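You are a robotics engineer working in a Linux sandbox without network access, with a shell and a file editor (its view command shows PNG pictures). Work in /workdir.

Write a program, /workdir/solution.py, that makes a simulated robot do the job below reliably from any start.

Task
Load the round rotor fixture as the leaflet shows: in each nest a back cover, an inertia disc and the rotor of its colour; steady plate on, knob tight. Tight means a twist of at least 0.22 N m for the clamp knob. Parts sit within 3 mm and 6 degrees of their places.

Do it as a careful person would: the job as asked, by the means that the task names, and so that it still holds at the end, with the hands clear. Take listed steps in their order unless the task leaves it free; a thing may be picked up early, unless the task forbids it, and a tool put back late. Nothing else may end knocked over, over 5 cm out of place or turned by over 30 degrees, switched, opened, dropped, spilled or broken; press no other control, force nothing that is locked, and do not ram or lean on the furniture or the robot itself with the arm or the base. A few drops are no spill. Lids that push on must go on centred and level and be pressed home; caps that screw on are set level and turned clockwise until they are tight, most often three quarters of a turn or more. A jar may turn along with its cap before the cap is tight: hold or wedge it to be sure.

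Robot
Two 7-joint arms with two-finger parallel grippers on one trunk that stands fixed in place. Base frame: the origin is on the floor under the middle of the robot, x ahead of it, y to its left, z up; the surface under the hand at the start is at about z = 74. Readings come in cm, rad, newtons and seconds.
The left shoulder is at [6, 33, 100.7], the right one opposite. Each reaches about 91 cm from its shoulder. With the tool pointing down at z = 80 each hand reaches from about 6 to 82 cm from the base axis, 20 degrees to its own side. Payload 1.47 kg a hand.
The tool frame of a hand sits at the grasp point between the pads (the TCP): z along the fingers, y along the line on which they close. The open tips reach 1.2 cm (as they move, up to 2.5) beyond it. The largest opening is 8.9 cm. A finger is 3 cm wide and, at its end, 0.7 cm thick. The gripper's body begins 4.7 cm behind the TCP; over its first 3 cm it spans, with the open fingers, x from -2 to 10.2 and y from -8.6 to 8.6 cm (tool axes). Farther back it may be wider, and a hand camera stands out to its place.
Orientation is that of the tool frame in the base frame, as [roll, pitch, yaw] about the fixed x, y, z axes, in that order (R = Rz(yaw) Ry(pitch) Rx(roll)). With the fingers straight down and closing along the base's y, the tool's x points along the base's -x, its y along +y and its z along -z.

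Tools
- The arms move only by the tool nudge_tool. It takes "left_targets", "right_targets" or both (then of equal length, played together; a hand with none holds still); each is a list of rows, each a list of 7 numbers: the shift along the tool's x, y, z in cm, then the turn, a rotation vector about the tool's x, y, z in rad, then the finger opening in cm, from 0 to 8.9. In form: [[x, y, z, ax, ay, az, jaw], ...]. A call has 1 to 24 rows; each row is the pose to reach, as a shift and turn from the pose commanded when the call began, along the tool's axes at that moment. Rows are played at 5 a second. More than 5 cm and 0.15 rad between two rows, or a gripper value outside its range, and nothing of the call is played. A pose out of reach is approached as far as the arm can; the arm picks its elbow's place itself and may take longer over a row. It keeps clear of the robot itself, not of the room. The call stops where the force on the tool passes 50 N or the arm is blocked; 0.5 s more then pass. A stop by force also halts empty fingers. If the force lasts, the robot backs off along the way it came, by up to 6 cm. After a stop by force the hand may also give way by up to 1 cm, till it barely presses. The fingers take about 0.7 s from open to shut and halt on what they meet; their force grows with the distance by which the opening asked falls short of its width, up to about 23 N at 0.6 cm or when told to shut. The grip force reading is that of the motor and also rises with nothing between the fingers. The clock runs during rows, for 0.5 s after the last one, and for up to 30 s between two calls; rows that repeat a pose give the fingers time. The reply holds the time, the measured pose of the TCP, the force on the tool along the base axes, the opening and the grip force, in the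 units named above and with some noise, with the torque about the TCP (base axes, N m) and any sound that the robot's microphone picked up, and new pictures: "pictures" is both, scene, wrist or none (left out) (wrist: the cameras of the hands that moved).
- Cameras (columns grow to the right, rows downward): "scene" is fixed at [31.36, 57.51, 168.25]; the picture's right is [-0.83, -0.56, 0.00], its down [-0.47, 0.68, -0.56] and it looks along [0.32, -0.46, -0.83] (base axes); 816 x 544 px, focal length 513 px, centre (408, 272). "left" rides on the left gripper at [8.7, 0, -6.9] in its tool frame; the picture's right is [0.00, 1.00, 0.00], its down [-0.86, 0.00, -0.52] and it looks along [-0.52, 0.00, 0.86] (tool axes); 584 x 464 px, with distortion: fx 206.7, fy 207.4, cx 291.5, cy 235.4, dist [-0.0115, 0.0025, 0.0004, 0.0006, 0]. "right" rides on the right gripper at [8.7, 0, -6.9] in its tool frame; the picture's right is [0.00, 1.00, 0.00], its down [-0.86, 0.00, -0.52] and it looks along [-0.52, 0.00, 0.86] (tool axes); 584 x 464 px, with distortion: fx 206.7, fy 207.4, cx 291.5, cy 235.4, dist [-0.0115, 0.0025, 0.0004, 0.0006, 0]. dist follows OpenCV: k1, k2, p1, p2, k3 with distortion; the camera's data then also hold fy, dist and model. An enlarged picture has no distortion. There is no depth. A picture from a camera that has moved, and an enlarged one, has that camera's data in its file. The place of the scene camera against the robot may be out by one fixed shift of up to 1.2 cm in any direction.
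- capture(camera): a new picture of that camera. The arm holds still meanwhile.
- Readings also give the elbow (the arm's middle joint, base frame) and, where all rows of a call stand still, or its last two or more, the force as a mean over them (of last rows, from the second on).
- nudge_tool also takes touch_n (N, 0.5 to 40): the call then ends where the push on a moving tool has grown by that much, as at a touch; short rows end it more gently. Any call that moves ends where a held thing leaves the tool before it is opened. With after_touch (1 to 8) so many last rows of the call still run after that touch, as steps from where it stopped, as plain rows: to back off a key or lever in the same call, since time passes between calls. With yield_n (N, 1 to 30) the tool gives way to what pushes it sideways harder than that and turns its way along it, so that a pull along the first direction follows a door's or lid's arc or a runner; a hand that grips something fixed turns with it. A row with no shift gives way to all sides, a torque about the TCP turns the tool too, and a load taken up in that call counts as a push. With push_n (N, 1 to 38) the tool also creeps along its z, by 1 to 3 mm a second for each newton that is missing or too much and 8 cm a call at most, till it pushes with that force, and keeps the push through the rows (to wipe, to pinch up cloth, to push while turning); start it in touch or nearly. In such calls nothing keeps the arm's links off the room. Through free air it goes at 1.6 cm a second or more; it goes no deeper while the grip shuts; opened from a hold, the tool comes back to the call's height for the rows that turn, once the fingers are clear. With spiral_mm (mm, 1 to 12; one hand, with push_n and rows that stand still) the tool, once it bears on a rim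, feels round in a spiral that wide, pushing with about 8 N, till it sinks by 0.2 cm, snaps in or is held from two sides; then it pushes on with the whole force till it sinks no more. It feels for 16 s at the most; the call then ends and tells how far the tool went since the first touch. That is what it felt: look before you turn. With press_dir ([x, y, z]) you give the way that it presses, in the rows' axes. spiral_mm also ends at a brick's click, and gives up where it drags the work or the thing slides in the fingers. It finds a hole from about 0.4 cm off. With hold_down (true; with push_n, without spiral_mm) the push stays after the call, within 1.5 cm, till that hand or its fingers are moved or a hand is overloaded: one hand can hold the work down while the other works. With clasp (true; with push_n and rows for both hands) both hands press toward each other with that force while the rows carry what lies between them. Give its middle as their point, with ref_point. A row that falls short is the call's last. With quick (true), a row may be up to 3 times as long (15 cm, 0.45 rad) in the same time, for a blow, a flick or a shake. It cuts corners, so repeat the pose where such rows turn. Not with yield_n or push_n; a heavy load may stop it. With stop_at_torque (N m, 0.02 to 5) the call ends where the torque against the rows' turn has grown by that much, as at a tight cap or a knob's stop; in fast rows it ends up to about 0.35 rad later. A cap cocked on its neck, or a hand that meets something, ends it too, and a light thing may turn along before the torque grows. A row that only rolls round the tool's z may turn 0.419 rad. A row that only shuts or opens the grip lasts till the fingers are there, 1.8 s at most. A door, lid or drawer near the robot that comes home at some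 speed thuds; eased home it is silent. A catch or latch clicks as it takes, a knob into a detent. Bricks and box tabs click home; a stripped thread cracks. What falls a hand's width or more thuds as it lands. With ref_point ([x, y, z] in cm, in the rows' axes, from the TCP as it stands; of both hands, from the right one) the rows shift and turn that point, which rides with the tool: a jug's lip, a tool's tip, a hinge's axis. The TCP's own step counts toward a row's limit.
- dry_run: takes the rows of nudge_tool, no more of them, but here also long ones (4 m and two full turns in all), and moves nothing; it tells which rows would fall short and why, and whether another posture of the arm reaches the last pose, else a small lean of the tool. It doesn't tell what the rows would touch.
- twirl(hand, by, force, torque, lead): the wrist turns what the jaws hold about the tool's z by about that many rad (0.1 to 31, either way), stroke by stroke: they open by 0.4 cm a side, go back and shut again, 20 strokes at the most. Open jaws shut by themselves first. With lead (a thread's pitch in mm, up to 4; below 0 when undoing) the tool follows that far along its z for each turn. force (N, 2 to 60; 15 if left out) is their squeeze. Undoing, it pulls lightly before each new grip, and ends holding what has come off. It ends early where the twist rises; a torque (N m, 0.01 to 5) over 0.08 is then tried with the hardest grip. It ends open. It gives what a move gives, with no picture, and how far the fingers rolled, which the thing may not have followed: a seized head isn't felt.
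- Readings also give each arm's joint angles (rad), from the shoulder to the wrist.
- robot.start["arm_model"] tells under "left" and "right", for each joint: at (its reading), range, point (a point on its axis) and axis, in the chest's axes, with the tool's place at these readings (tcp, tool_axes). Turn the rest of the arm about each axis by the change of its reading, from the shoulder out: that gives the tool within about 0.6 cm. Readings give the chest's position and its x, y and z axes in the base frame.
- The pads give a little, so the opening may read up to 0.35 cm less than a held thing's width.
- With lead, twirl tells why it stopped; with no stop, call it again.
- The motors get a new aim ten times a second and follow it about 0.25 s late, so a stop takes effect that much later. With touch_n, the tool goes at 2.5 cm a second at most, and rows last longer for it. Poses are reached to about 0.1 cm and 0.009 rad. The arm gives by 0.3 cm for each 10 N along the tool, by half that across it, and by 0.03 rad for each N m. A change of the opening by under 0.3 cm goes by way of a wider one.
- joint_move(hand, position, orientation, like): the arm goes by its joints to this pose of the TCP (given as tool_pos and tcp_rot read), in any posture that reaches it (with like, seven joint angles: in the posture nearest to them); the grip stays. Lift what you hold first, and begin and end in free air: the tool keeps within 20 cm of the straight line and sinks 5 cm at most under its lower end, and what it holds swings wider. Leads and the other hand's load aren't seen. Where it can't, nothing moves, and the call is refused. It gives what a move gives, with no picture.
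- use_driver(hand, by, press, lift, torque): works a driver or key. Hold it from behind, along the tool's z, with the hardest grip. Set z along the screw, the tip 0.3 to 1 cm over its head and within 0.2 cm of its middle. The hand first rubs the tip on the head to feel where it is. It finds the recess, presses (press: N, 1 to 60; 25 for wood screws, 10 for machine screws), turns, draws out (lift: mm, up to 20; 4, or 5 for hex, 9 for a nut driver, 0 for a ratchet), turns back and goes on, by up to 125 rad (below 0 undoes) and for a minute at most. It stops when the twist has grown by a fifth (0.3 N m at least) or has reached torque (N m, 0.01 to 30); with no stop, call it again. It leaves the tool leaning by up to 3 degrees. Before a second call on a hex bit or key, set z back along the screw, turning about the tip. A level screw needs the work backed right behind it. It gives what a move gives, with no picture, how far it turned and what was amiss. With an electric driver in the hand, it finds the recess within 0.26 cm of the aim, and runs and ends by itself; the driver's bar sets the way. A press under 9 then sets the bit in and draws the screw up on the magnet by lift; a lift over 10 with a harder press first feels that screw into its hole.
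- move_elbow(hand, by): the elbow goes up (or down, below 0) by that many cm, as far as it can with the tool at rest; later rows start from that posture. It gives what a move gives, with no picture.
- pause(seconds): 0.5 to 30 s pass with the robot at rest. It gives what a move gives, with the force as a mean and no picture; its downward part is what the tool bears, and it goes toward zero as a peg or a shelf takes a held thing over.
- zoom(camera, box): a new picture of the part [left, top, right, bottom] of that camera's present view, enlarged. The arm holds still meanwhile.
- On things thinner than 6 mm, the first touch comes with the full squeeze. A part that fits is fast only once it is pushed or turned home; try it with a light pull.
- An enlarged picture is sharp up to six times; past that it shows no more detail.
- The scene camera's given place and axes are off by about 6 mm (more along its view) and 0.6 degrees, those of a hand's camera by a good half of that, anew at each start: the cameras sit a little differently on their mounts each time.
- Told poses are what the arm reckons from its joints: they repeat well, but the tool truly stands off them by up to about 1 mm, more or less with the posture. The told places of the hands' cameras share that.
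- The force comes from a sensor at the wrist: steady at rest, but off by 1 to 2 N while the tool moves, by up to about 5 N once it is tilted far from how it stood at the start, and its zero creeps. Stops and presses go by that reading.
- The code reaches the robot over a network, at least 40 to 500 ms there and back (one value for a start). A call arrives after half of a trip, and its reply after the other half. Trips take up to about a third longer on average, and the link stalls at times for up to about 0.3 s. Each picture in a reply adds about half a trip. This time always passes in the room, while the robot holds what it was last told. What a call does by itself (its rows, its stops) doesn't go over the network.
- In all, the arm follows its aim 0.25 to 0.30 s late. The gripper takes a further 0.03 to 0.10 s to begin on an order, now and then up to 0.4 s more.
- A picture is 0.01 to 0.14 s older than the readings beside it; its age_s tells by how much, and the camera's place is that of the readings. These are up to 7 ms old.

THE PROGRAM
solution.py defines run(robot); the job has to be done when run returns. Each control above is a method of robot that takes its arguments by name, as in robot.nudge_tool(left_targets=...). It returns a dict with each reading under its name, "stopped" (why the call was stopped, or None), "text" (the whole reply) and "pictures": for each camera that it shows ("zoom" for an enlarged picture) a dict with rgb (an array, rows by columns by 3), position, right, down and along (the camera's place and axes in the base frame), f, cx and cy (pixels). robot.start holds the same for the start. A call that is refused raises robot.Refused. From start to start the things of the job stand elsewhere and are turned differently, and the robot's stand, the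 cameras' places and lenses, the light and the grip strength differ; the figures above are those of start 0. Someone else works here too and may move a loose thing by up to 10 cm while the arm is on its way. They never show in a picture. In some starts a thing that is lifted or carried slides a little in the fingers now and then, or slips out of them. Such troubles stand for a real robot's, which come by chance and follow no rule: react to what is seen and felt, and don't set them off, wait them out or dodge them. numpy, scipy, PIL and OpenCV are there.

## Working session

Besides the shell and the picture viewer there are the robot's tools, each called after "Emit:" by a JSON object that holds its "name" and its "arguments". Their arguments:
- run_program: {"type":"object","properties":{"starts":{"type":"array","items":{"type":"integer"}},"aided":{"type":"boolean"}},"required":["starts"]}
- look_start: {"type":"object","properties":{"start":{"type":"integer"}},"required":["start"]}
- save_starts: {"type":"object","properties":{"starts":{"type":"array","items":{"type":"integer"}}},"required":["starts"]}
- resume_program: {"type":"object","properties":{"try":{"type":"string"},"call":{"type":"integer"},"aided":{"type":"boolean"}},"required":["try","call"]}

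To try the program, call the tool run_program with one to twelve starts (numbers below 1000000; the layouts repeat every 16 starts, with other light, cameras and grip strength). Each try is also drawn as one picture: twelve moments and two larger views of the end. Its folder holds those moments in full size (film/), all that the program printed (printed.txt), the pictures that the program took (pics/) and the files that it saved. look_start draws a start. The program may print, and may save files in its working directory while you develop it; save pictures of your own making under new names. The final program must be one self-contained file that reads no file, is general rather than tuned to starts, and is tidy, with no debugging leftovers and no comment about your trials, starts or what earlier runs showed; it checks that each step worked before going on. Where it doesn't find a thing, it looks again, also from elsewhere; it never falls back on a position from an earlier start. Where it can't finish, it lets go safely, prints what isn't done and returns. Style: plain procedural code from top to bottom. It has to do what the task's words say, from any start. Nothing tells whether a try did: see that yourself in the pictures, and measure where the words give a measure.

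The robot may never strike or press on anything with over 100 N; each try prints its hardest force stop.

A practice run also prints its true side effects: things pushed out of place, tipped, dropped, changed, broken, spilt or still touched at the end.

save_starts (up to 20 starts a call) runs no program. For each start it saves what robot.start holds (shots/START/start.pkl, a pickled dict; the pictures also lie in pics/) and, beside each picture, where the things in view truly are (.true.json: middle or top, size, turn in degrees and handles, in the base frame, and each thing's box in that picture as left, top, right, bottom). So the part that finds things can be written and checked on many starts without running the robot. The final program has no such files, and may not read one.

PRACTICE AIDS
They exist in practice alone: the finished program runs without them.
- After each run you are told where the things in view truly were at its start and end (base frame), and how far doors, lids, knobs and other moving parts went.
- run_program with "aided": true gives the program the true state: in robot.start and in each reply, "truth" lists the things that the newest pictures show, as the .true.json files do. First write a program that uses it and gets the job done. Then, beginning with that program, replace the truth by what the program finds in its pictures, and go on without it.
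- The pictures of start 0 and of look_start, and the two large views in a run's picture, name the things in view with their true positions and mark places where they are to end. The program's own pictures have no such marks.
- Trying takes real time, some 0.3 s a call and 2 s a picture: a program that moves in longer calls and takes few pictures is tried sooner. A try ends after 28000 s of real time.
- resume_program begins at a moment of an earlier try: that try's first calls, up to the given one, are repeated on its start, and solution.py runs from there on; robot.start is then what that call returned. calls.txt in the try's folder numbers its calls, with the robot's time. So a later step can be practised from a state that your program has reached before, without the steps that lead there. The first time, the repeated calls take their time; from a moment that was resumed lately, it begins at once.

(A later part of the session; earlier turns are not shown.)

Emit:
{"name": "run_program", "arguments": {"starts": [112,113,114,115,116,117,118,119,120,121]}}

```text
start 112: the program ran to its end; ended at 663 s after 285 calls; force stops 0; side effects: none; picture: runs/037_start112/film.png
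truly, at the start (base frame, cm): small back cover middle [66.7, 22.5, 74.9], turned -89.0 degrees; small inertia disc middle [73.4, -2.6, 74.7], turned -49.0 degrees; red banded short rotor middle [64.9, -34.3, 80.8], turned -92.0 degrees; small back cover middle [55.7, 33.1, 74.9], turned -116.0 degrees; small inertia disc middle [59.3, 18.4, 74.7], turned -73.0 degrees; yellow banded short rotor middle [65.3, -22.3, 80.8], turned -92.0 degrees; small back cover middle [60.7, 43.3, 74.9], turned -56.0 degrees; small inertia disc middle [33.9, 33.3, 74.7], turned 99.0 degrees; blue banded short rotor middle [65.1, -28.3, 80.8], turned -92.0 degrees; steady plate middle [50.9, -20.8, 75.1], turned 14.0 degrees; clamp knob middle [77.3, -27.2, 75.2], turned -112.0 degrees
truly, at the end (base frame, cm): small back cover middle [55.3, -5.2, 77.5], turned 150.0 degrees; small inertia disc middle [55.3, -5.1, 78.6], turned -39.0 degrees; red banded short rotor middle [55.3, 6.2, 83.2], turned 13.0 degrees; small back cover middle [55.2, 6.2, 77.5], turned 30.0 degrees; small inertia disc middle [65.2, 0.5, 78.6], turned -90.0 degrees; yellow banded short rotor middle [65.2, 0.5, 83.2], turned -102.0 degrees; small back cover middle [65.2, 0.5, 77.5], turned -90.0 degrees; small inertia disc middle [55.3, 6.2, 78.6], turned -127.0 degrees; blue banded short rotor middle [55.3, -5.1, 83.2], turned -64.0 degrees; steady plate middle [57.7, 2.0, 87.9], turned 30.0 degrees; clamp knob middle [58.5, 0.5, 90.2], turned -157.0 degrees
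The fixture is loaded and the knob is tight.

start 113: the program ran to its end; ended at 871 s after 318 calls; force stops 0; side effects: none; picture: runs/037_start113/film.png
truly, at the start (base frame, cm): small back cover middle [57.2, 14.2, 74.9], turned -102.0 degrees; small inertia disc middle [39.6, 3.9, 74.7], turned 141.0 degrees; red banded short rotor middle [65.7, -41.0, 80.8], turned -104.0 degrees; small back cover middle [42.4, 14.3, 74.9], turned -84.0 degrees; small inertia disc middle [67.9, 21.2, 74.7], turned -87.0 degrees; yellow banded short rotor middle [68.6, -29.4, 80.8], turned -104.0 degrees; small back cover middle [38.9, 39.5, 74.9], turned -162.0 degrees; small inertia disc middle [63.3, 38.2, 74.7], turned 128.0 degrees; blue banded short rotor middle [67.1, -35.2, 80.8], turned -104.0 degrees; steady plate middle [44.3, -38.5, 75.1], turned -119.0 degrees; clamp knob middle [43.4, -17.6, 75.2], turned -68.0 degrees
truly, at the end (base frame, cm): small back cover middle [55.2, -10.2, 77.5], turned 150.0 degrees; small inertia disc middle [55.2, -10.3, 78.6], turned 89.0 degrees; red banded short rotor middle [55.3, 1.3, 83.2], turned -135.0 degrees; small back cover middle [55.3, 1.3, 77.5], turned -60.0 degrees; small inertia disc middle [55.3, 1.3, 78.6], turned 18.0 degrees; yellow banded short rotor middle [65.1, -4.5, 83.2], turned -102.0 degrees; small back cover middle [65.2, -4.5, 77.5], turned 180.0 degrees; small inertia disc middle [65.1, -4.5, 78.6], turned 167.0 degrees; blue banded short rotor middle [55.3, -10.3, 83.2], turned -74.0 degrees; steady plate middle [60.2, -4.5, 87.9], turned -89.0 degrees; clamp knob middle [58.5, -4.5, 90.2], turned -106.0 degrees
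The fixture is loaded and the knob is tight.

start 114: the program ran to its end; ended at 797 s after 368 calls; force stops 0; side effects: none; picture: runs/037_start114/film.png
truly, at the start (base frame, cm): small back cover middle [57.2, 15.0, 74.9], turned -78.0 degrees; small inertia disc middle [77.1, 7.1, 74.7], turned 101.0 degrees; red banded short rotor middle [69.8, -36.0, 80.8], turned -99.0 degrees; small back cover middle [62.2, 27.2, 74.9], turned 72.0 degrees; small inertia disc middle [68.5, 13.5, 74.7], turned -82.0 degrees; yellow banded short rotor middle [71.6, -24.2, 80.8], turned -99.0 degrees; small back cover middle [60.9, 41.7, 74.9], turned -160.0 degrees; small inertia disc middle [71.9, 31.3, 74.7], turned 147.0 degrees; blue banded short rotor middle [70.7, -30.1, 80.8], turned -99.0 degrees; steady plate middle [50.9, -26.7, 75.1], turned -168.0 degrees; clamp knob middle [42.0, -39.5, 75.2], turned 14.0 degrees
truly, at the end (base frame, cm): small back cover middle [70.1, -4.5, 77.5], turned -90.0 degrees; small inertia disc middle [60.3, -10.2, 78.6], turned 105.0 degrees; red banded short rotor middle [60.3, 1.2, 83.2], turned -58.0 degrees; small back cover middle [60.3, -10.2, 77.5], turned -120.0 degrees; small inertia disc middle [60.3, 1.2, 78.6], turned 30.0 degrees; yellow banded short rotor middle [70.1, -4.5, 83.2], turned -103.0 degrees; small back cover middle [60.3, 1.2, 77.5], turned -60.0 degrees; small inertia disc middle [70.1, -4.5, 78.6], turned 143.0 degrees; blue banded short rotor middle [60.3, -10.1, 83.2], turned -70.0 degrees; steady plate middle [65.1, -4.4, 87.9], turned -90.0 degrees; clamp knob middle [63.5, -4.5, 90.2], turned 25.0 degrees
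The fixture is loaded and the knob is tight.

start 115: the program ran to its end; ended at 826 s after 311 calls; force stops 0; side effects: none; picture: runs/037_start115/film.png
truly, at the start (base frame, cm): small back cover middle [52.7, 20.4, 74.9], turned -72.0 degrees; small inertia disc middle [42.1, 5.7, 74.7], turned -45.0 degrees; red banded short rotor middle [70.1, -34.1, 80.8], turned -82.0 degrees; small back cover middle [43.2, 18.9, 74.9], turned -112.0 degrees; small inertia disc middle [63.5, 20.9, 74.7], turned -109.0 degrees; yellow banded short rotor middle [68.5, -22.2, 80.8], turned -82.0 degrees; small back cover middle [49.3, 32.2, 74.9], turned -88.0 degrees; small inertia disc middle [63.5, 39.3, 74.7], turned 121.0 degrees; blue banded short rotor middle [69.3, -28.1, 80.8], turned -82.0 degrees; steady plate middle [36.9, -12.8, 75.1], turned 145.0 degrees; clamp knob middle [48.5, -36.0, 75.2], turned 3.0 degrees
truly, at the end (base frame, cm): small back cover middle [55.2, -5.3, 77.5], turned 150.0 degrees; small inertia disc middle [55.2, -5.3, 78.6], turned -138.0 degrees; red banded short rotor middle [55.2, 6.2, 83.2], turned 21.0 degrees; small back cover middle [55.2, 6.2, 77.5], turned 30.0 degrees; small inertia disc middle [55.2, 6.2, 78.6], turned 1.0 degrees; yellow banded short rotor middle [65.1, 0.6, 83.2], turned -94.0 degrees; small back cover middle [65.1, 0.6, 77.5], turned -91.0 degrees; small inertia disc middle [65.1, 0.6, 78.6], turned 149.0 degrees; blue banded short rotor middle [55.2, -5.3, 83.2], turned -63.0 degrees; steady plate middle [57.7, -0.9, 87.9], turned 150.0 degrees; clamp knob middle [58.5, 0.5, 90.2], turned 24.0 degrees
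The fixture is loaded and the knob is tight.

start 116: the program ran to its end; ended at 709 s after 314 calls; force stops 0; side effects: none; picture: runs/037_start116/film.png
truly, at the start (base frame, cm): small back cover middle [52.2, 18.3, 74.9], turned -62.0 degrees; small inertia disc middle [64.2, 17.7, 74.7], turned -61.0 degrees; red banded short rotor middle [70.2, -34.1, 80.8], turned -88.0 degrees; small back cover middle [68.3, 27.1, 74.9], turned -148.0 degrees; small inertia disc middle [71.9, 18.1, 74.7], turned -59.0 degrees; yellow banded short rotor middle [69.7, -22.1, 80.8], turned -88.0 degrees; small back cover middle [51.7, 43.1, 74.9], turned 128.0 degrees; small inertia disc middle [54.4, 32.9, 74.7], turned -17.0 degrees; blue banded short rotor middle [70.0, -28.1, 80.8], turned -88.0 degrees; steady plate middle [34.4, -25.7, 75.1], turned 127.0 degrees; clamp knob middle [54.2, -42.6, 75.2], turned 173.0 degrees
truly, at the end (base frame, cm): small back cover middle [55.2, -5.3, 77.5], turned -120.0 degrees; small inertia disc middle [55.2, -5.3, 78.6], turned -152.0 degrees; red banded short rotor middle [55.2, 6.2, 83.2], turned 17.0 degrees; small back cover middle [55.2, 6.3, 77.5], turned -60.0 degrees; small inertia disc middle [55.2, 6.2, 78.6], turned 43.0 degrees; yellow banded short rotor middle [65.2, 0.4, 83.2], turned -99.0 degrees; small back cover middle [65.2, 0.5, 77.5], turned 90.0 degrees; small inertia disc middle [65.2, 0.4, 78.6], turned -40.0 degrees; blue banded short rotor middle [55.2, -5.3, 83.2], turned -67.0 degrees; steady plate middle [57.7, -0.9, 87.9], turned 150.0 degrees; clamp knob middle [58.5, 0.5, 90.2], turned -152.0 degrees
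The fixture is loaded and the knob is tight.

start 117: the program ran to its end; ended at 834 s after 300 calls; force stops 0; side effects: none; picture: runs/037_start117/film.png
truly, at the start (base frame, cm): small back cover middle [51.6, 20.1, 74.9], turned -84.0 degrees; small inertia disc middle [66.9, 19.2, 74.7], turned -170.0 degrees; red banded short rotor middle [68.9, -28.4, 80.8], turned -74.0 degrees; small back cover middle [52.1, 32.0, 74.9], turned -68.0 degrees; small inertia disc middle [72.9, 27.7, 74.7], turned -121.0 degrees; yellow banded short rotor middle [65.7, -16.8, 80.8], turned -74.0 degrees; small back cover middle [54.1, 45.3, 74.9], turned -9.0 degrees; small inertia disc middle [37.0, 35.4, 74.7], turned 134.0 degrees; blue banded short rotor middle [67.3, -22.6, 80.8], turned -74.0 degrees; steady plate middle [47.5, -28.9, 75.1], turned 29.0 degrees; clamp knob middle [55.6, -48.2, 75.2], turned 38.0 degrees
truly, at the end (base frame, cm): small back cover middle [55.1, -5.2, 77.5], turned 150.0 degrees; small inertia disc middle [55.1, -5.2, 78.6], turned 115.0 degrees; red banded short rotor middle [55.3, 6.2, 83.2], turned 21.0 degrees; small back cover middle [55.3, 6.2, 77.5], turned 30.0 degrees; small inertia disc middle [55.3, 6.2, 78.6], turned -31.0 degrees; yellow banded short rotor middle [65.2, 0.5, 83.2], turned -20.0 degrees; small back cover middle [65.1, 0.5, 77.5], turned 0.0 degrees; small inertia disc middle [65.2, 0.4, 78.6], turned 97.0 degrees; blue banded short rotor middle [55.1, -5.2, 83.2], turned -50.0 degrees; steady plate middle [57.7, 2.0, 87.9], turned 30.0 degrees; clamp knob middle [58.5, 0.5, 90.2], turned 70.0 degrees
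The fixture is loaded and the knob is tight.

start 118: the program ran to its end; ended at 784 s after 293 calls; force stops 0; side effects: none; picture: runs/037_start118/film.png
truly, at the start (base frame, cm): small back cover middle [54.0, 13.2, 74.9], turned -92.0 degrees; small inertia disc middle [67.6, 14.6, 74.7], turned -59.0 degrees; red banded short rotor middle [73.7, -38.7, 80.8], turned -103.0 degrees; small back cover middle [54.8, 23.9, 74.9], turned 113.0 degrees; small inertia disc middle [66.5, 27.3, 74.7], turned -97.0 degrees; yellow banded short rotor middle [76.4, -27.0, 80.8], turned -103.0 degrees; small back cover middle [72.4, 38.4, 74.9], turned -176.0 degrees; small inertia disc middle [49.4, 39.2, 74.7], turned 154.0 degrees; blue banded short rotor middle [75.0, -32.8, 80.8], turned -103.0 degrees; steady plate middle [55.2, -24.8, 75.1], turned 106.0 degrees; clamp knob middle [56.1, -49.8, 75.2], turned -138.0 degrees
truly, at the end (base frame, cm): small back cover middle [70.2, -4.4, 77.5], turned -180.0 degrees; small inertia disc middle [60.3, -10.2, 78.6], turned -115.0 degrees; red banded short rotor middle [60.3, 1.2, 83.2], turned -135.0 degrees; small back cover middle [60.3, -10.2, 77.5], turned -30.0 degrees; small inertia disc middle [60.3, 1.2, 78.6], turned -7.0 degrees; yellow banded short rotor middle [70.2, -4.4, 83.2], turned -103.0 degrees; small back cover middle [60.2, 1.2, 77.5], turned -60.0 degrees; small inertia disc middle [70.2, -4.4, 78.6], turned -11.0 degrees; blue banded short rotor middle [60.3, -10.2, 83.2], turned -75.0 degrees; steady plate middle [62.7, -5.9, 87.9], turned 150.0 degrees; clamp knob middle [63.5, -4.5, 90.2], turned -107.0 degrees
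The fixture is loaded and the knob is tight.

start 119: the program ran to its end; ended at 815 s after 314 calls; force stops 0; side effects: none; picture: runs/037_start119/film.png
truly, at the start (base frame, cm): small back cover middle [54.4, 9.2, 74.9], turned 22.0 degrees; small inertia disc middle [74.3, 12.3, 74.7], turned -162.0 degrees; red banded short rotor middle [67.2, -38.1, 80.8], turned -70.0 degrees; small back cover middle [63.9, 8.8, 74.9], turned -65.0 degrees; small inertia disc middle [66.1, 20.6, 74.7], turned -70.0 degrees; yellow banded short rotor middle [63.1, -26.8, 80.8], turned -70.0 degrees; small back cover middle [63.7, 30.6, 74.9], turned 16.0 degrees; small inertia disc middle [42.1, 28.3, 74.7], turned -139.0 degrees; blue banded short rotor middle [65.2, -32.5, 80.8], turned -70.0 degrees; steady plate middle [40.5, -31.5, 75.1], turned 54.0 degrees; clamp knob middle [69.7, -49.1, 75.2], turned 30.0 degrees
truly, at the end (base frame, cm): small back cover middle [70.2, -9.5, 77.5], turned 0.0 degrees; small inertia disc middle [60.2, -15.2, 78.6], turned 42.0 degrees; red banded short rotor middle [60.1, -3.8, 83.2], turned -41.0 degrees; small back cover middle [60.2, -15.2, 77.5], turned 60.0 degrees; small inertia disc middle [60.1, -3.9, 78.6], turned 35.0 degrees; yellow banded short rotor middle [70.2, -9.5, 83.2], turned -15.0 degrees; small back cover middle [60.2, -3.8, 77.5], turned 120.0 degrees; small inertia disc middle [70.2, -9.5, 78.6], turned -154.0 degrees; blue banded short rotor middle [60.2, -15.2, 83.2], turned -50.0 degrees; steady plate middle [62.7, -11.0, 87.9], turned 150.0 degrees; clamp knob middle [63.5, -9.5, 90.2], turned 25.0 degrees
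The fixture is loaded and the knob is tight.

start 120: the program ran to its end; ended at 667 s after 278 calls; force stops 0; side effects: none; picture: runs/037_start120/film.png
truly, at the start (base frame, cm): small back cover middle [51.7, 13.6, 74.9], turned -92.0 degrees; small inertia disc middle [45.7, -10.8, 74.7], turned 175.0 degrees; red banded short rotor middle [76.0, -35.3, 80.8], turned -70.0 degrees; small back cover middle [66.2, 13.9, 74.9], turned -130.0 degrees; small inertia disc middle [74.4, 25.3, 74.7], turned -119.0 degrees; yellow banded short rotor middle [71.9, -24.0, 80.8], turned -70.0 degrees; small back cover middle [59.4, 32.2, 74.9], turned -100.0 degrees; small inertia disc middle [77.2, 34.1, 74.7], turned 170.0 degrees; blue banded short rotor middle [74.0, -29.6, 80.8], turned -70.0 degrees; steady plate middle [44.9, -25.9, 75.1], turned 68.0 degrees; clamp knob middle [59.8, -20.6, 75.2], turned -92.0 degrees; terminal holder middle [62.0, 81.0, 74.7], turned -90.0 degrees; blue wound tooth middle [57.6, 93.1, 77.5], turned -180.0 degrees; red wound tooth middle [64.0, 93.1, 77.5], turned -180.0 degrees; yellow wound tooth middle [57.6, 97.5, 77.5], turned -180.0 degrees
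truly, at the end (base frame, cm): small back cover middle [70.2, -4.4, 77.5], turned 180.0 degrees; small inertia disc middle [70.2, -4.4, 78.6], turned 171.0 degrees; red banded short rotor middle [60.2, 1.2, 83.2], turned -45.0 degrees; small back cover middle [60.2, -10.2, 77.5], turned 150.0 degrees; small inertia disc middle [60.2, 1.2, 78.6], turned -21.0 degrees; yellow banded short rotor middle [70.2, -4.5, 83.2], turned -35.0 degrees; small back cover middle [60.2, 1.2, 77.5], turned 30.0 degrees; small inertia disc middle [60.3, -10.2, 78.6], turned 148.0 degrees; blue banded short rotor middle [60.3, -10.2, 83.2], turned -48.0 degrees; steady plate middle [62.7, -5.9, 87.9], turned 150.0 degrees; clamp knob middle [63.5, -4.5, 90.2], turned -16.0 degrees
The fixture is loaded and the knob is tight.

start 121: the program ran to its end; ended at 731 s after 310 calls; force stops 0; side effects: none; picture: runs/037_start121/film.png
truly, at the start (base frame, cm): small back cover middle [67.6, 15.5, 74.9], turned -60.0 degrees; small inertia disc middle [69.1, 25.9, 74.7], turned -122.0 degrees; red banded short rotor middle [64.5, -33.4, 80.8], turned -80.0 degrees; small back cover middle [46.4, 22.0, 74.9], turned -81.0 degrees; small inertia disc middle [56.9, 12.2, 74.7], turned 106.0 degrees; yellow banded short rotor middle [62.3, -21.6, 80.8], turned -80.0 degrees; small back cover middle [59.2, 35.4, 74.9], turned 175.0 degrees; small inertia disc middle [34.3, 22.7, 74.7], turned -148.0 degrees; blue banded short rotor middle [63.4, -27.5, 80.8], turned -80.0 degrees; steady plate middle [42.4, -27.1, 75.1], turned 165.0 degrees; clamp knob middle [60.3, -42.4, 75.2], turned 20.0 degrees
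truly, at the end (base frame, cm): small back cover middle [55.2, -10.3, 77.5], turned -120.0 degrees; small inertia disc middle [65.2, -4.5, 78.6], turned -114.0 degrees; red banded short rotor middle [55.2, 1.1, 83.2], turned 7.0 degrees; small back cover middle [55.2, 1.2, 77.5], turned 30.0 degrees; small inertia disc middle [55.2, 1.1, 78.6], turned -165.0 degrees; yellow banded short rotor middle [65.2, -4.5, 83.2], turned -21.0 degrees; small back cover middle [65.2, -4.5, 77.5], turned 180.0 degrees; small inertia disc middle [55.2, -10.3, 78.6], turned -13.0 degrees; blue banded short rotor middle [55.2, -10.3, 83.2], turned -60.0 degrees; steady plate middle [60.2, -4.5, 87.9], turned -90.0 degrees; clamp knob middle [58.5, -4.5, 90.2], turned 24.0 degrees
The fixture is loaded and the knob is tight.
```

```bash
cd /workdir; md5sum solution.py dev/final_a.py; ls runs/037_start113; head -5 runs/037_start113/calls.txt; awk '{$1="";$2="";print}' runs/037*/calls.txt | sort | uniq -c | sort -rn | head -20; ls runs/037_start113/pics | head; ls runs/037_start113/pics | wc -l
```

```text
f0a36c1b2e3e5f565668f1c6a1c2c276  solution.py
f0a36c1b2e3e5f565668f1c6a1c2c276  dev/final_a.py
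calls.txt
film
film.png
pics
printed.txt
solution.py
1 5.6 s nudge_tool
2 8.6 s nudge_tool
3 11.8 s nudge_tool
4 13.0 s nudge_tool
5 14.3 s pause
   1869   s nudge_tool
    645   s zoom
    476   s pause
     61   s joint_move
     40   s twirl
000_left.json
000_left.png
000_right.json
000_right.png
000_scene.json
000_scene.png
008_zoom.json
008_zoom.png
009_zoom.json
009_zoom.png
158
```

View /workdir/runs/037_start113/film.png

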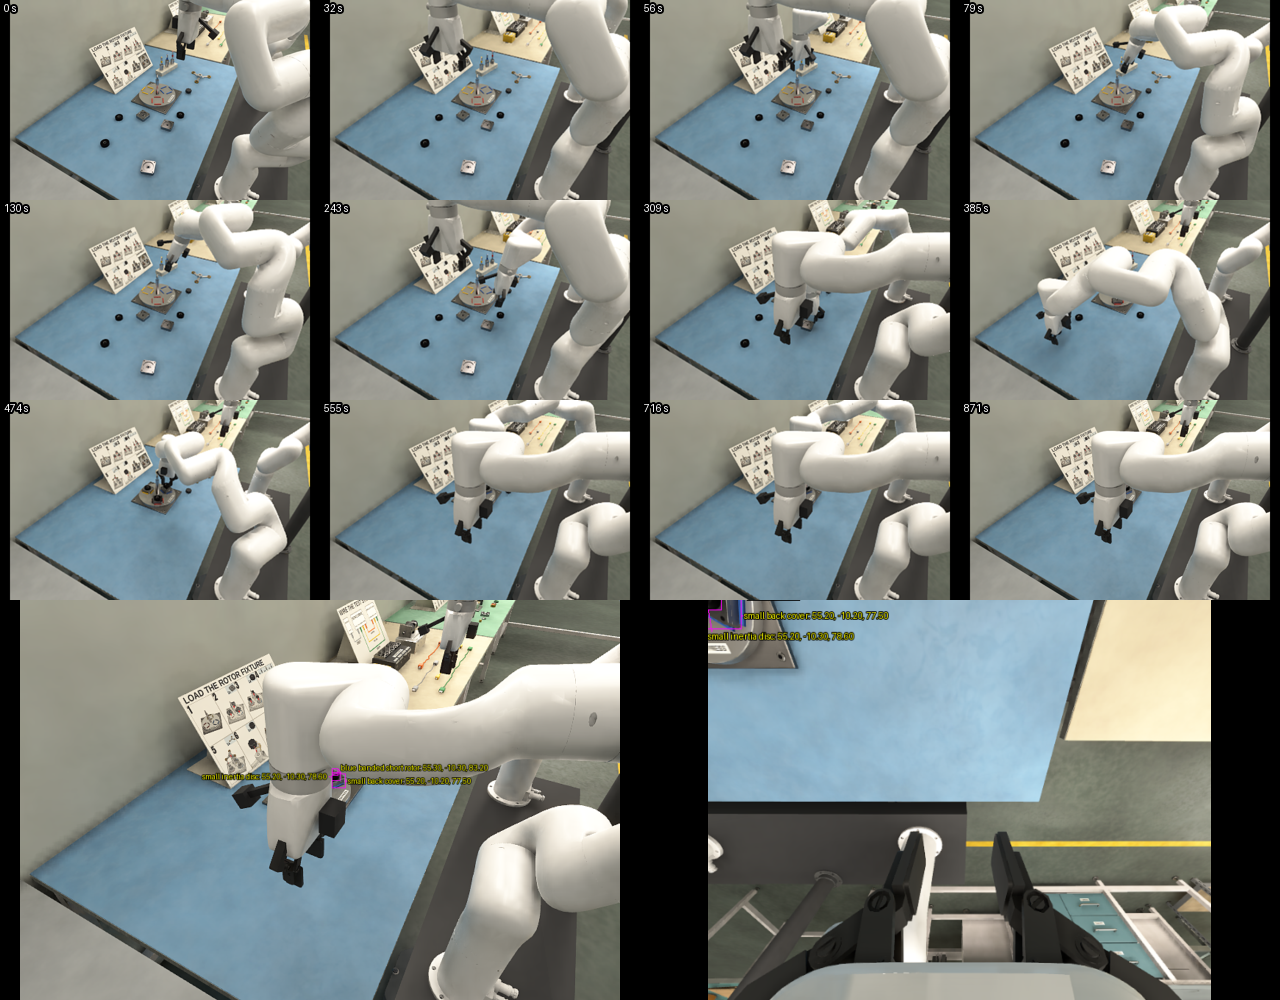

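```bash
cd /workdir && md5sum solution.py dev/final_a.py && wc -l solution.py && ls runs | tail -15 && for s in 112 113 114; do ls runs/037_start$s/pics | grep -c png; ls runs/037_start$s/pics | grep zoom.png | tail -1; done
```

```text
f0a36c1b2e3e5f565668f1c6a1c2c276  solution.py
f0a36c1b2e3e5f565668f1c6a1c2c276  dev/final_a.py
1514 solution.py
033_start67
034_start62
034_start63
035_start63
036_start63
037_start112
037_start113
037_start114
037_start115
037_start116
037_start117
037_start118
037_start119
037_start120
037_start121
57
321_zoom.png
79
355_zoom.png
84
406_zoom.png
```

```bash
cd /workdir && cat > /tmp/mont.py <<'E'
import sys,glob
from PIL import Image, ImageDraw
dirs=sys.argv[2:]
ims=[]
for d in dirs:
    f=sorted(glob.glob(d+'/pics/*_zoom.png'))[-1]
    im=Image.open(f).convert('RGB'); im.thumbnail((400,320))
    ImageDraw.Draw(im).text((4,4),d.split('/')[-1],fill=(255,0,0))
    ims.append(im)
W=5 if len(ims)>6 else 3
H=(len(ims)+W-1)//W
M=Image.new('RGB',(400*W,320*H))
for i,im in enumerate(ims): M.paste(im,(400*(i%W),320*(i//W)))
M.save(sys.argv[1])
E
python3 /tmp/mont.py /tmp/end037.png runs/037_start1*; for d in runs/037_start1*; do echo $d $(wc -l < $d/calls.txt) "$(tail -1 $d/calls.txt | cut -c1-80)"; cat $d/printed.txt | head -5; done
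```

```text
runs/037_start112 285 285 662.6 s joint_move
The fixture is loaded and the knob is tight.
runs/037_start113 318 318 870.9 s joint_move
The fixture is loaded and the knob is tight.
runs/037_start114 368 368 797.4 s joint_move
The fixture is loaded and the knob is tight.
runs/037_start115 311 311 826.2 s joint_move
The fixture is loaded and the knob is tight.
runs/037_start116 314 314 708.7 s joint_move
The fixture is loaded and the knob is tight.
runs/037_start117 300 300 833.9 s joint_move
The fixture is loaded and the knob is tight.
runs/037_start118 293 293 784.0 s joint_move
The fixture is loaded and the knob is tight.
runs/037_start119 314 314 814.7 s joint_move
The fixture is loaded and the knob is tight.
runs/037_start120 278 278 666.7 s joint_move
The fixture is loaded and the knob is tight.
runs/037_start121 310 310 730.5 s joint_move
The fixture is loaded and the knob is tight.
```

View /tmp/end037.png

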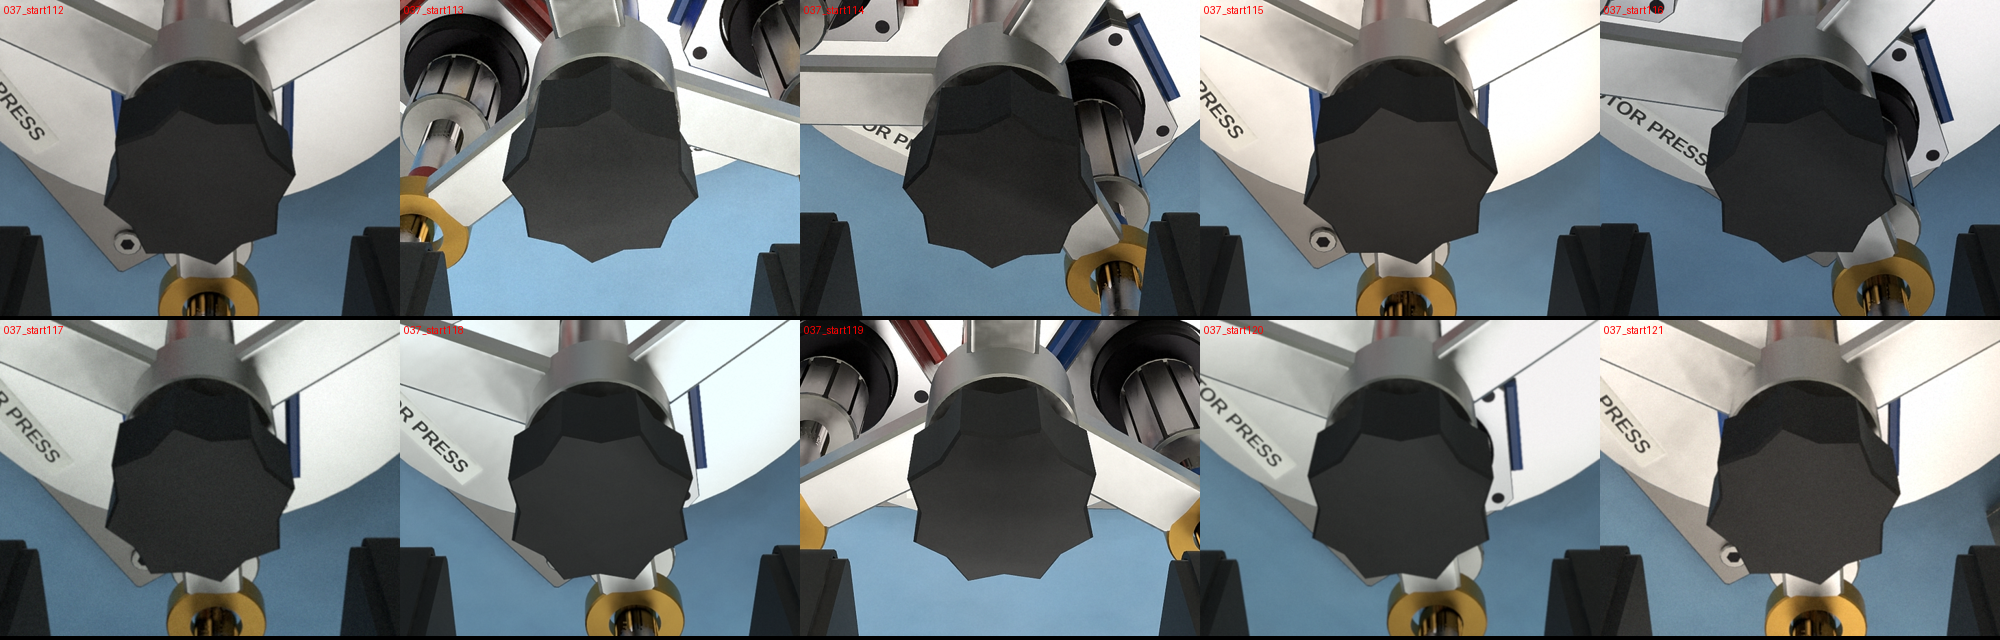

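Emit:
{"name": "run_program", "arguments": {"starts": [122,123,124,125,126,127], "aided": false}}

```text
start 122: the program ran to its end; ended at 648 s after 282 calls; force stops 0; side effects: none; picture: runs/038_start122/film.png
truly, at the start (base frame, cm): small back cover middle [72.2, 31.1, 74.9], turned -103.0 degrees; small inertia disc middle [73.4, 20.0, 74.7], turned 107.0 degrees; red banded short rotor middle [60.0, -25.7, 80.8], turned -110.0 degrees; small back cover middle [51.9, 29.7, 74.9], turned -116.0 degrees; small inertia disc middle [60.6, 28.7, 74.7], turned -57.0 degrees; yellow banded short rotor middle [64.0, -14.4, 80.8], turned -110.0 degrees; small back cover middle [56.2, 50.6, 74.9], turned -150.0 degrees; small inertia disc middle [44.9, 51.5, 74.7], turned 15.0 degrees; blue banded short rotor middle [62.0, -20.0, 80.8], turned -110.0 degrees; steady plate middle [46.6, -7.9, 75.1], turned -3.0 degrees; clamp knob middle [46.5, -22.3, 75.2], turned -127.0 degrees
truly, at the end (base frame, cm): small back cover middle [55.2, 16.2, 77.5], turned 30.0 degrees; small inertia disc middle [55.2, 4.6, 78.6], turned 22.0 degrees; red banded short rotor middle [55.2, 16.2, 83.2], turned -49.0 degrees; small back cover middle [55.2, 4.7, 77.5], turned 150.0 degrees; small inertia disc middle [55.3, 16.2, 78.6], turned 33.0 degrees; yellow banded short rotor middle [65.2, 10.4, 83.2], turned -111.0 degrees; small back cover middle [65.1, 10.4, 77.5], turned -180.0 degrees; small inertia disc middle [65.2, 10.4, 78.6], turned -28.0 degrees; blue banded short rotor middle [55.2, 4.7, 83.2], turned -79.0 degrees; steady plate middle [57.7, 11.9, 87.9], turned 30.0 degrees; clamp knob middle [58.5, 10.5, 90.2], turned -153.0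 degrees
The fixture is loaded and the knob is tight.

start 123: the program ran to its end; ended at 955 s after 363 calls; force stops 0; side effects: none; picture: runs/038_start123/film.png
truly, at the start (base frame, cm): small back cover middle [72.6, 22.5, 74.9], turned 7.0 degrees; small inertia disc middle [60.1, 21.1, 74.7], turned 178.0 degrees; red banded short rotor middle [61.1, -30.9, 80.8], turned -100.0 degrees; small back cover middle [50.5, 23.1, 74.9], turned -122.0 degrees; small inertia disc middle [64.9, 29.0, 74.7], turned -88.0 degrees; yellow banded short rotor middle [63.2, -19.1, 80.8], turned -100.0 degrees; small back cover middle [56.4, 38.2, 74.9], turned -78.0 degrees; small inertia disc middle [65.3, 40.2, 74.7], turned -44.0 degrees; blue banded short rotor middle [62.1, -25.0, 80.8], turned -100.0 degrees; steady plate middle [64.4, -45.1, 75.1], turned -158.0 degrees; clamp knob middle [50.5, -18.3, 75.2], turned 7.0 degrees
truly, at the end (base frame, cm): small back cover middle [55.2, 6.2, 77.5], turned 120.0 degrees; small inertia disc middle [55.3, -5.3, 78.6], turned 111.0 degrees; red banded short rotor middle [55.2, 6.2, 83.2], turned -73.0 degrees; small back cover middle [55.2, -5.3, 77.5], turned 150.0 degrees; small inertia disc middle [55.2, 6.2, 78.6], turned -109.0 degrees; yellow banded short rotor middle [65.1, 0.5, 83.2], turned -100.0 degrees; small back cover middle [65.2, 0.5, 77.5], turned -90.0 degrees; small inertia disc middle [65.2, 0.6, 78.6], turned -80.0 degrees; blue banded short rotor middle [55.2, -5.3, 83.2], turned -82.0 degrees; steady plate middle [60.1, 0.5, 87.9], turned -90.0 degrees; clamp knob middle [58.5, 0.5, 90.2], turned -21.0 degrees
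The fixture is loaded and the knob is tight.

start 124: the program ran to its end; ended at 694 s after 286 calls; force stops 0; side effects: none; picture: runs/038_start124/film.png
truly, at the start (base frame, cm): small back cover middle [41.8, 17.5, 74.9], turned -83.0 degrees; small inertia disc middle [74.2, 12.1, 74.7], turned -173.0 degrees; red banded short rotor middle [67.4, -27.0, 80.8], turned -114.0 degrees; small back cover middle [52.7, 23.5, 74.9], turned -108.0 degrees; small inertia disc middle [62.0, 24.6, 74.7], turned -48.0 degrees; yellow banded short rotor middle [72.4, -16.1, 80.8], turned -114.0 degrees; small back cover middle [50.6, 42.8, 74.9], turned -58.0 degrees; small inertia disc middle [64.2, 34.8, 74.7], turned 124.0 degrees; blue banded short rotor middle [69.9, -21.5, 80.8], turned -114.0 degrees; steady plate middle [47.3, -23.1, 75.1], turned 63.0 degrees; clamp knob middle [65.7, -36.6, 75.2], turned 8.0 degrees
truly, at the end (base frame, cm): small back cover middle [55.2, -5.2, 77.5], turned 150.0 degrees; small inertia disc middle [55.3, -5.2, 78.6], turned -112.0 degrees; red banded short rotor middle [55.2, 6.2, 83.2], turned -82.0 degrees; small back cover middle [55.2, 6.3, 77.5], turned 30.0 degrees; small inertia disc middle [55.2, 6.2, 78.6], turned 53.0 degrees; yellow banded short rotor middle [65.1, 0.5, 83.2], turned -116.0 degrees; small back cover middle [65.2, 0.5, 77.5], turned -90.0 degrees; small inertia disc middle [65.2, 0.5, 78.6], turned 148.0 degrees; blue banded short rotor middle [55.2, -5.2, 83.2], turned -88.0 degrees; steady plate middle [57.7, -0.9, 87.9], turned 150.0 degrees; clamp knob middle [58.5, 0.5, 90.2], turned 24.0 degrees
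The fixture is loaded and the knob is tight.

start 125: the program ran to its end; ended at 681 s after 274 calls; force stops 0; side effects: none; picture: runs/038_start125/film.png
truly, at the start (base frame, cm): small back cover middle [52.0, 25.5, 74.9], turned 116.0 degrees; small inertia disc middle [69.6, 29.6, 74.7], turned 63.0 degrees; red banded short rotor middle [63.1, -24.8, 80.8], turned -107.0 degrees; small back cover middle [58.5, 38.3, 74.9], turned -85.0 degrees; small inertia disc middle [45.3, 37.3, 74.7], turned 107.0 degrees; yellow banded short rotor middle [66.6, -13.3, 80.8], turned -107.0 degrees; small back cover middle [47.5, 48.7, 74.9], turned -24.0 degrees; small inertia disc middle [57.2, 48.1, 74.7], turned -103.0 degrees; blue banded short rotor middle [64.9, -19.1, 80.8], turned -107.0 degrees; steady plate middle [38.3, -15.4, 75.1], turned -46.0 degrees; clamp knob middle [53.0, -32.6, 75.2], turned 144.0 degrees
truly, at the end (base frame, cm): small back cover middle [55.2, -0.3, 77.5], turned -30.0 degrees; small inertia disc middle [55.3, -0.3, 78.6], turned -21.0 degrees; red banded short rotor middle [55.3, 11.2, 83.2], turned -80.0 degrees; small back cover middle [55.3, 11.2, 77.5], turned 30.0 degrees; small inertia disc middle [55.3, 11.2, 78.6], turned -168.0 degrees; yellow banded short rotor middle [65.2, 5.5, 83.2], turned -107.0 degrees; small back cover middle [65.2, 5.5, 77.5], turned -90.0 degrees; small inertia disc middle [65.2, 5.5, 78.6], turned -156.0 degrees; blue banded short rotor middle [55.3, -0.3, 83.2], turned -92.0 degrees; steady plate middle [57.7, 6.9, 87.9], turned 30.0 degrees; clamp knob middle [58.5, 5.5, 90.2], turned 160.0 degrees
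The fixture is loaded and the knob is tight.

start 126: the program ran to its end; ended at 768 s after 289 calls; force stops 0; side effects: none; picture: runs/038_start126/film.png
truly, at the start (base frame, cm): small back cover middle [44.2, 17.5, 74.9], turned -108.0 degrees; small inertia disc middle [75.9, -3.2, 74.7], turned -90.0 degrees; red banded short rotor middle [66.2, -34.6, 80.8], turned -70.0 degrees; small back cover middle [59.6, 21.9, 74.9], turned -135.0 degrees; small inertia disc middle [68.7, 20.4, 74.7], turned 95.0 degrees; yellow banded short rotor middle [62.1, -23.4, 80.8], turned -70.0 degrees; small back cover middle [65.4, 41.5, 74.9], turned 26.0 degrees; small inertia disc middle [61.3, 33.2, 74.7], turned 58.0 degrees; blue banded short rotor middle [64.1, -29.0, 80.8], turned -70.0 degrees; steady plate middle [34.8, -8.1, 75.1], turned 12.0 degrees; clamp knob middle [48.5, -49.5, 75.2], turned 33.0 degrees
truly, at the end (base frame, cm): small back cover middle [55.3, -5.2, 77.5], turned 150.0 degrees; small inertia disc middle [55.3, -5.2, 78.6], turned -120.0 degrees; red banded short rotor middle [55.2, 6.2, 83.2], turned 7.0 degrees; small back cover middle [55.2, 6.2, 77.5], turned 30.0 degrees; small inertia disc middle [55.2, 6.2, 78.6], turned -159.0 degrees; yellow banded short rotor middle [65.2, 0.5, 83.2], turned -25.0 degrees; small back cover middle [65.2, 0.5, 77.5], turned 0.0 degrees; small inertia disc middle [65.2, 0.5, 78.6], turned 25.0 degrees; blue banded short rotor middle [55.3, -5.2, 83.2], turned -48.0 degrees; steady plate middle [57.7, 2.0, 87.9], turned 30.0 degrees; clamp knob middle [58.5, 0.5, 90.2], turned 69.0 degrees
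The fixture is loaded and the knob is tight.

start 127: the program ran to its end; ended at 678 s after 286 calls; force stops 0; side effects: none; picture: runs/038_start127/film.png
truly, at the start (base frame, cm): small back cover middle [58.3, 20.0, 74.9], turned -76.0 degrees; small inertia disc middle [43.1, 16.0, 74.7], turned -151.0 degrees; red banded short rotor middle [71.0, -36.3, 80.8], turned -75.0 degrees; small back cover middle [70.9, 29.4, 74.9], turned -81.0 degrees; small inertia disc middle [76.0, 11.7, 74.7], turned -125.0 degrees; yellow banded short rotor middle [68.0, -24.7, 80.8], turned -75.0 degrees; small back cover middle [60.0, 39.3, 74.9], turned -157.0 degrees; small inertia disc middle [49.8, 32.6, 74.7], turned 136.0 degrees; blue banded short rotor middle [69.5, -30.5, 80.8], turned -75.0 degrees; steady plate middle [43.4, -25.4, 75.1], turned -96.0 degrees; clamp knob middle [54.9, -31.5, 75.2], turned -32.0 degrees
truly, at the end (base frame, cm): small back cover middle [55.2, -10.3, 77.5], turned 150.0 degrees; small inertia disc middle [55.3, 1.2, 78.6], turned -36.0 degrees; red banded short rotor middle [55.3, 1.2, 83.2], turned -43.0 degrees; small back cover middle [55.3, 1.2, 77.5], turned 30.0 degrees; small inertia disc middle [55.3, -10.3, 78.6], turned 143.0 degrees; yellow banded short rotor middle [65.2, -4.5, 83.2], turned -21.0 degrees; small back cover middle [65.2, -4.5, 77.5], turned 180.0 degrees; small inertia disc middle [65.2, -4.5, 78.6], turned 104.0 degrees; blue banded short rotor middle [55.2, -10.3, 83.2], turned -50.0 degrees; steady plate middle [60.2, -4.5, 87.9], turned -90.0 degrees; clamp knob middle [58.5, -4.5, 90.2], turned -21.0 degrees
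The fixture is loaded and the knob is tight.
```

```bash
cd /workdir && python3 /tmp/mont.py /tmp/end038.png runs/038_start1*; ls runs/038_start123; head -60 runs/038_start123/calls.txt; ls runs/038_start123/pics | head -20; cat $(ls runs/038_start123/pics/*.json | sed -n 8p)
```

```text
calls.txt
film
film.png
pics
printed.txt
solution.py
1 5.5 s nudge_tool
2 8.2 s nudge_tool
3 11.3 s nudge_tool
4 12.2 s nudge_tool
5 13.4 s pause
6 13.6 s zoom
7 13.8 s zoom
8 14.1 s zoom
9 14.4 s zoom
10 14.6 s zoom
11 14.9 s zoom
12 29.1 s nudge_tool
13 30.3 s pause
14 30.5 s zoom
15 30.8 s zoom
16 31.1 s zoom
17 31.3 s zoom
18 31.6 s zoom
19 31.8 s zoom
20 35.9 s nudge_tool
21 37.1 s pause
22 37.2 s zoom
23 40.9 s nudge_tool
24 42.0 s pause
25 42.2 s zoom
26 45.9 s nudge_tool
27 47.0 s pause
28 47.2 s zoom
29 50.8 s nudge_tool
30 52.0 s pause
31 52.2 s zoom
32 60.5 s nudge_tool
33 62.2 s joint_move
34 66.1 s nudge_tool
35 67.3 s pause
36 67.5 s zoom
37 71.1 s nudge_tool
38 72.3 s pause
39 72.5 s zoom
40 76.1 s nudge_tool
41 77.3 s pause
42 77.7 s zoom
43 81.3 s nudge_tool
44 82.5 s pause
45 82.7 s zoom
46 114.0 s nudge_tool
47 119.6 s nudge_tool
48 121.3 s nudge_tool
49 122.5 s pause
50 122.6 s zoom
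51 123.8 s nudge_tool
52 125.6 s nudge_tool
53 127.1 s nudge_tool
54 128.4 s nudge_tool
55 133.7 s nudge_tool
56 134.9 s pause
57 135.1 s zoom
58 136.3 s nudge_tool
59 137.4 s nudge_tool
60 139.9 s nudge_tool
000_left.json
000_left.png
000_right.json
000_right.png
000_scene.json
000_scene.png
008_zoom.json
008_zoom.png
009_zoom.json
009_zoom.png
010_zoom.json
010_zoom.png
011_zoom.json
011_zoom.png
012_zoom.json
012_zoom.png
013_zoom.json
013_zoom.png
017_zoom.json
017_zoom.png
{"position": [49.01, 40.75, 124.92], "right": [1.0, 0.0012, 0.0007], "down": [0.0006, -0.8576, 0.5142], "along": [0.0012, -0.5142, -0.8576], "f": 606.5, "cx": -285.5, "cy": 698.1, "age_s": 0.087}
```

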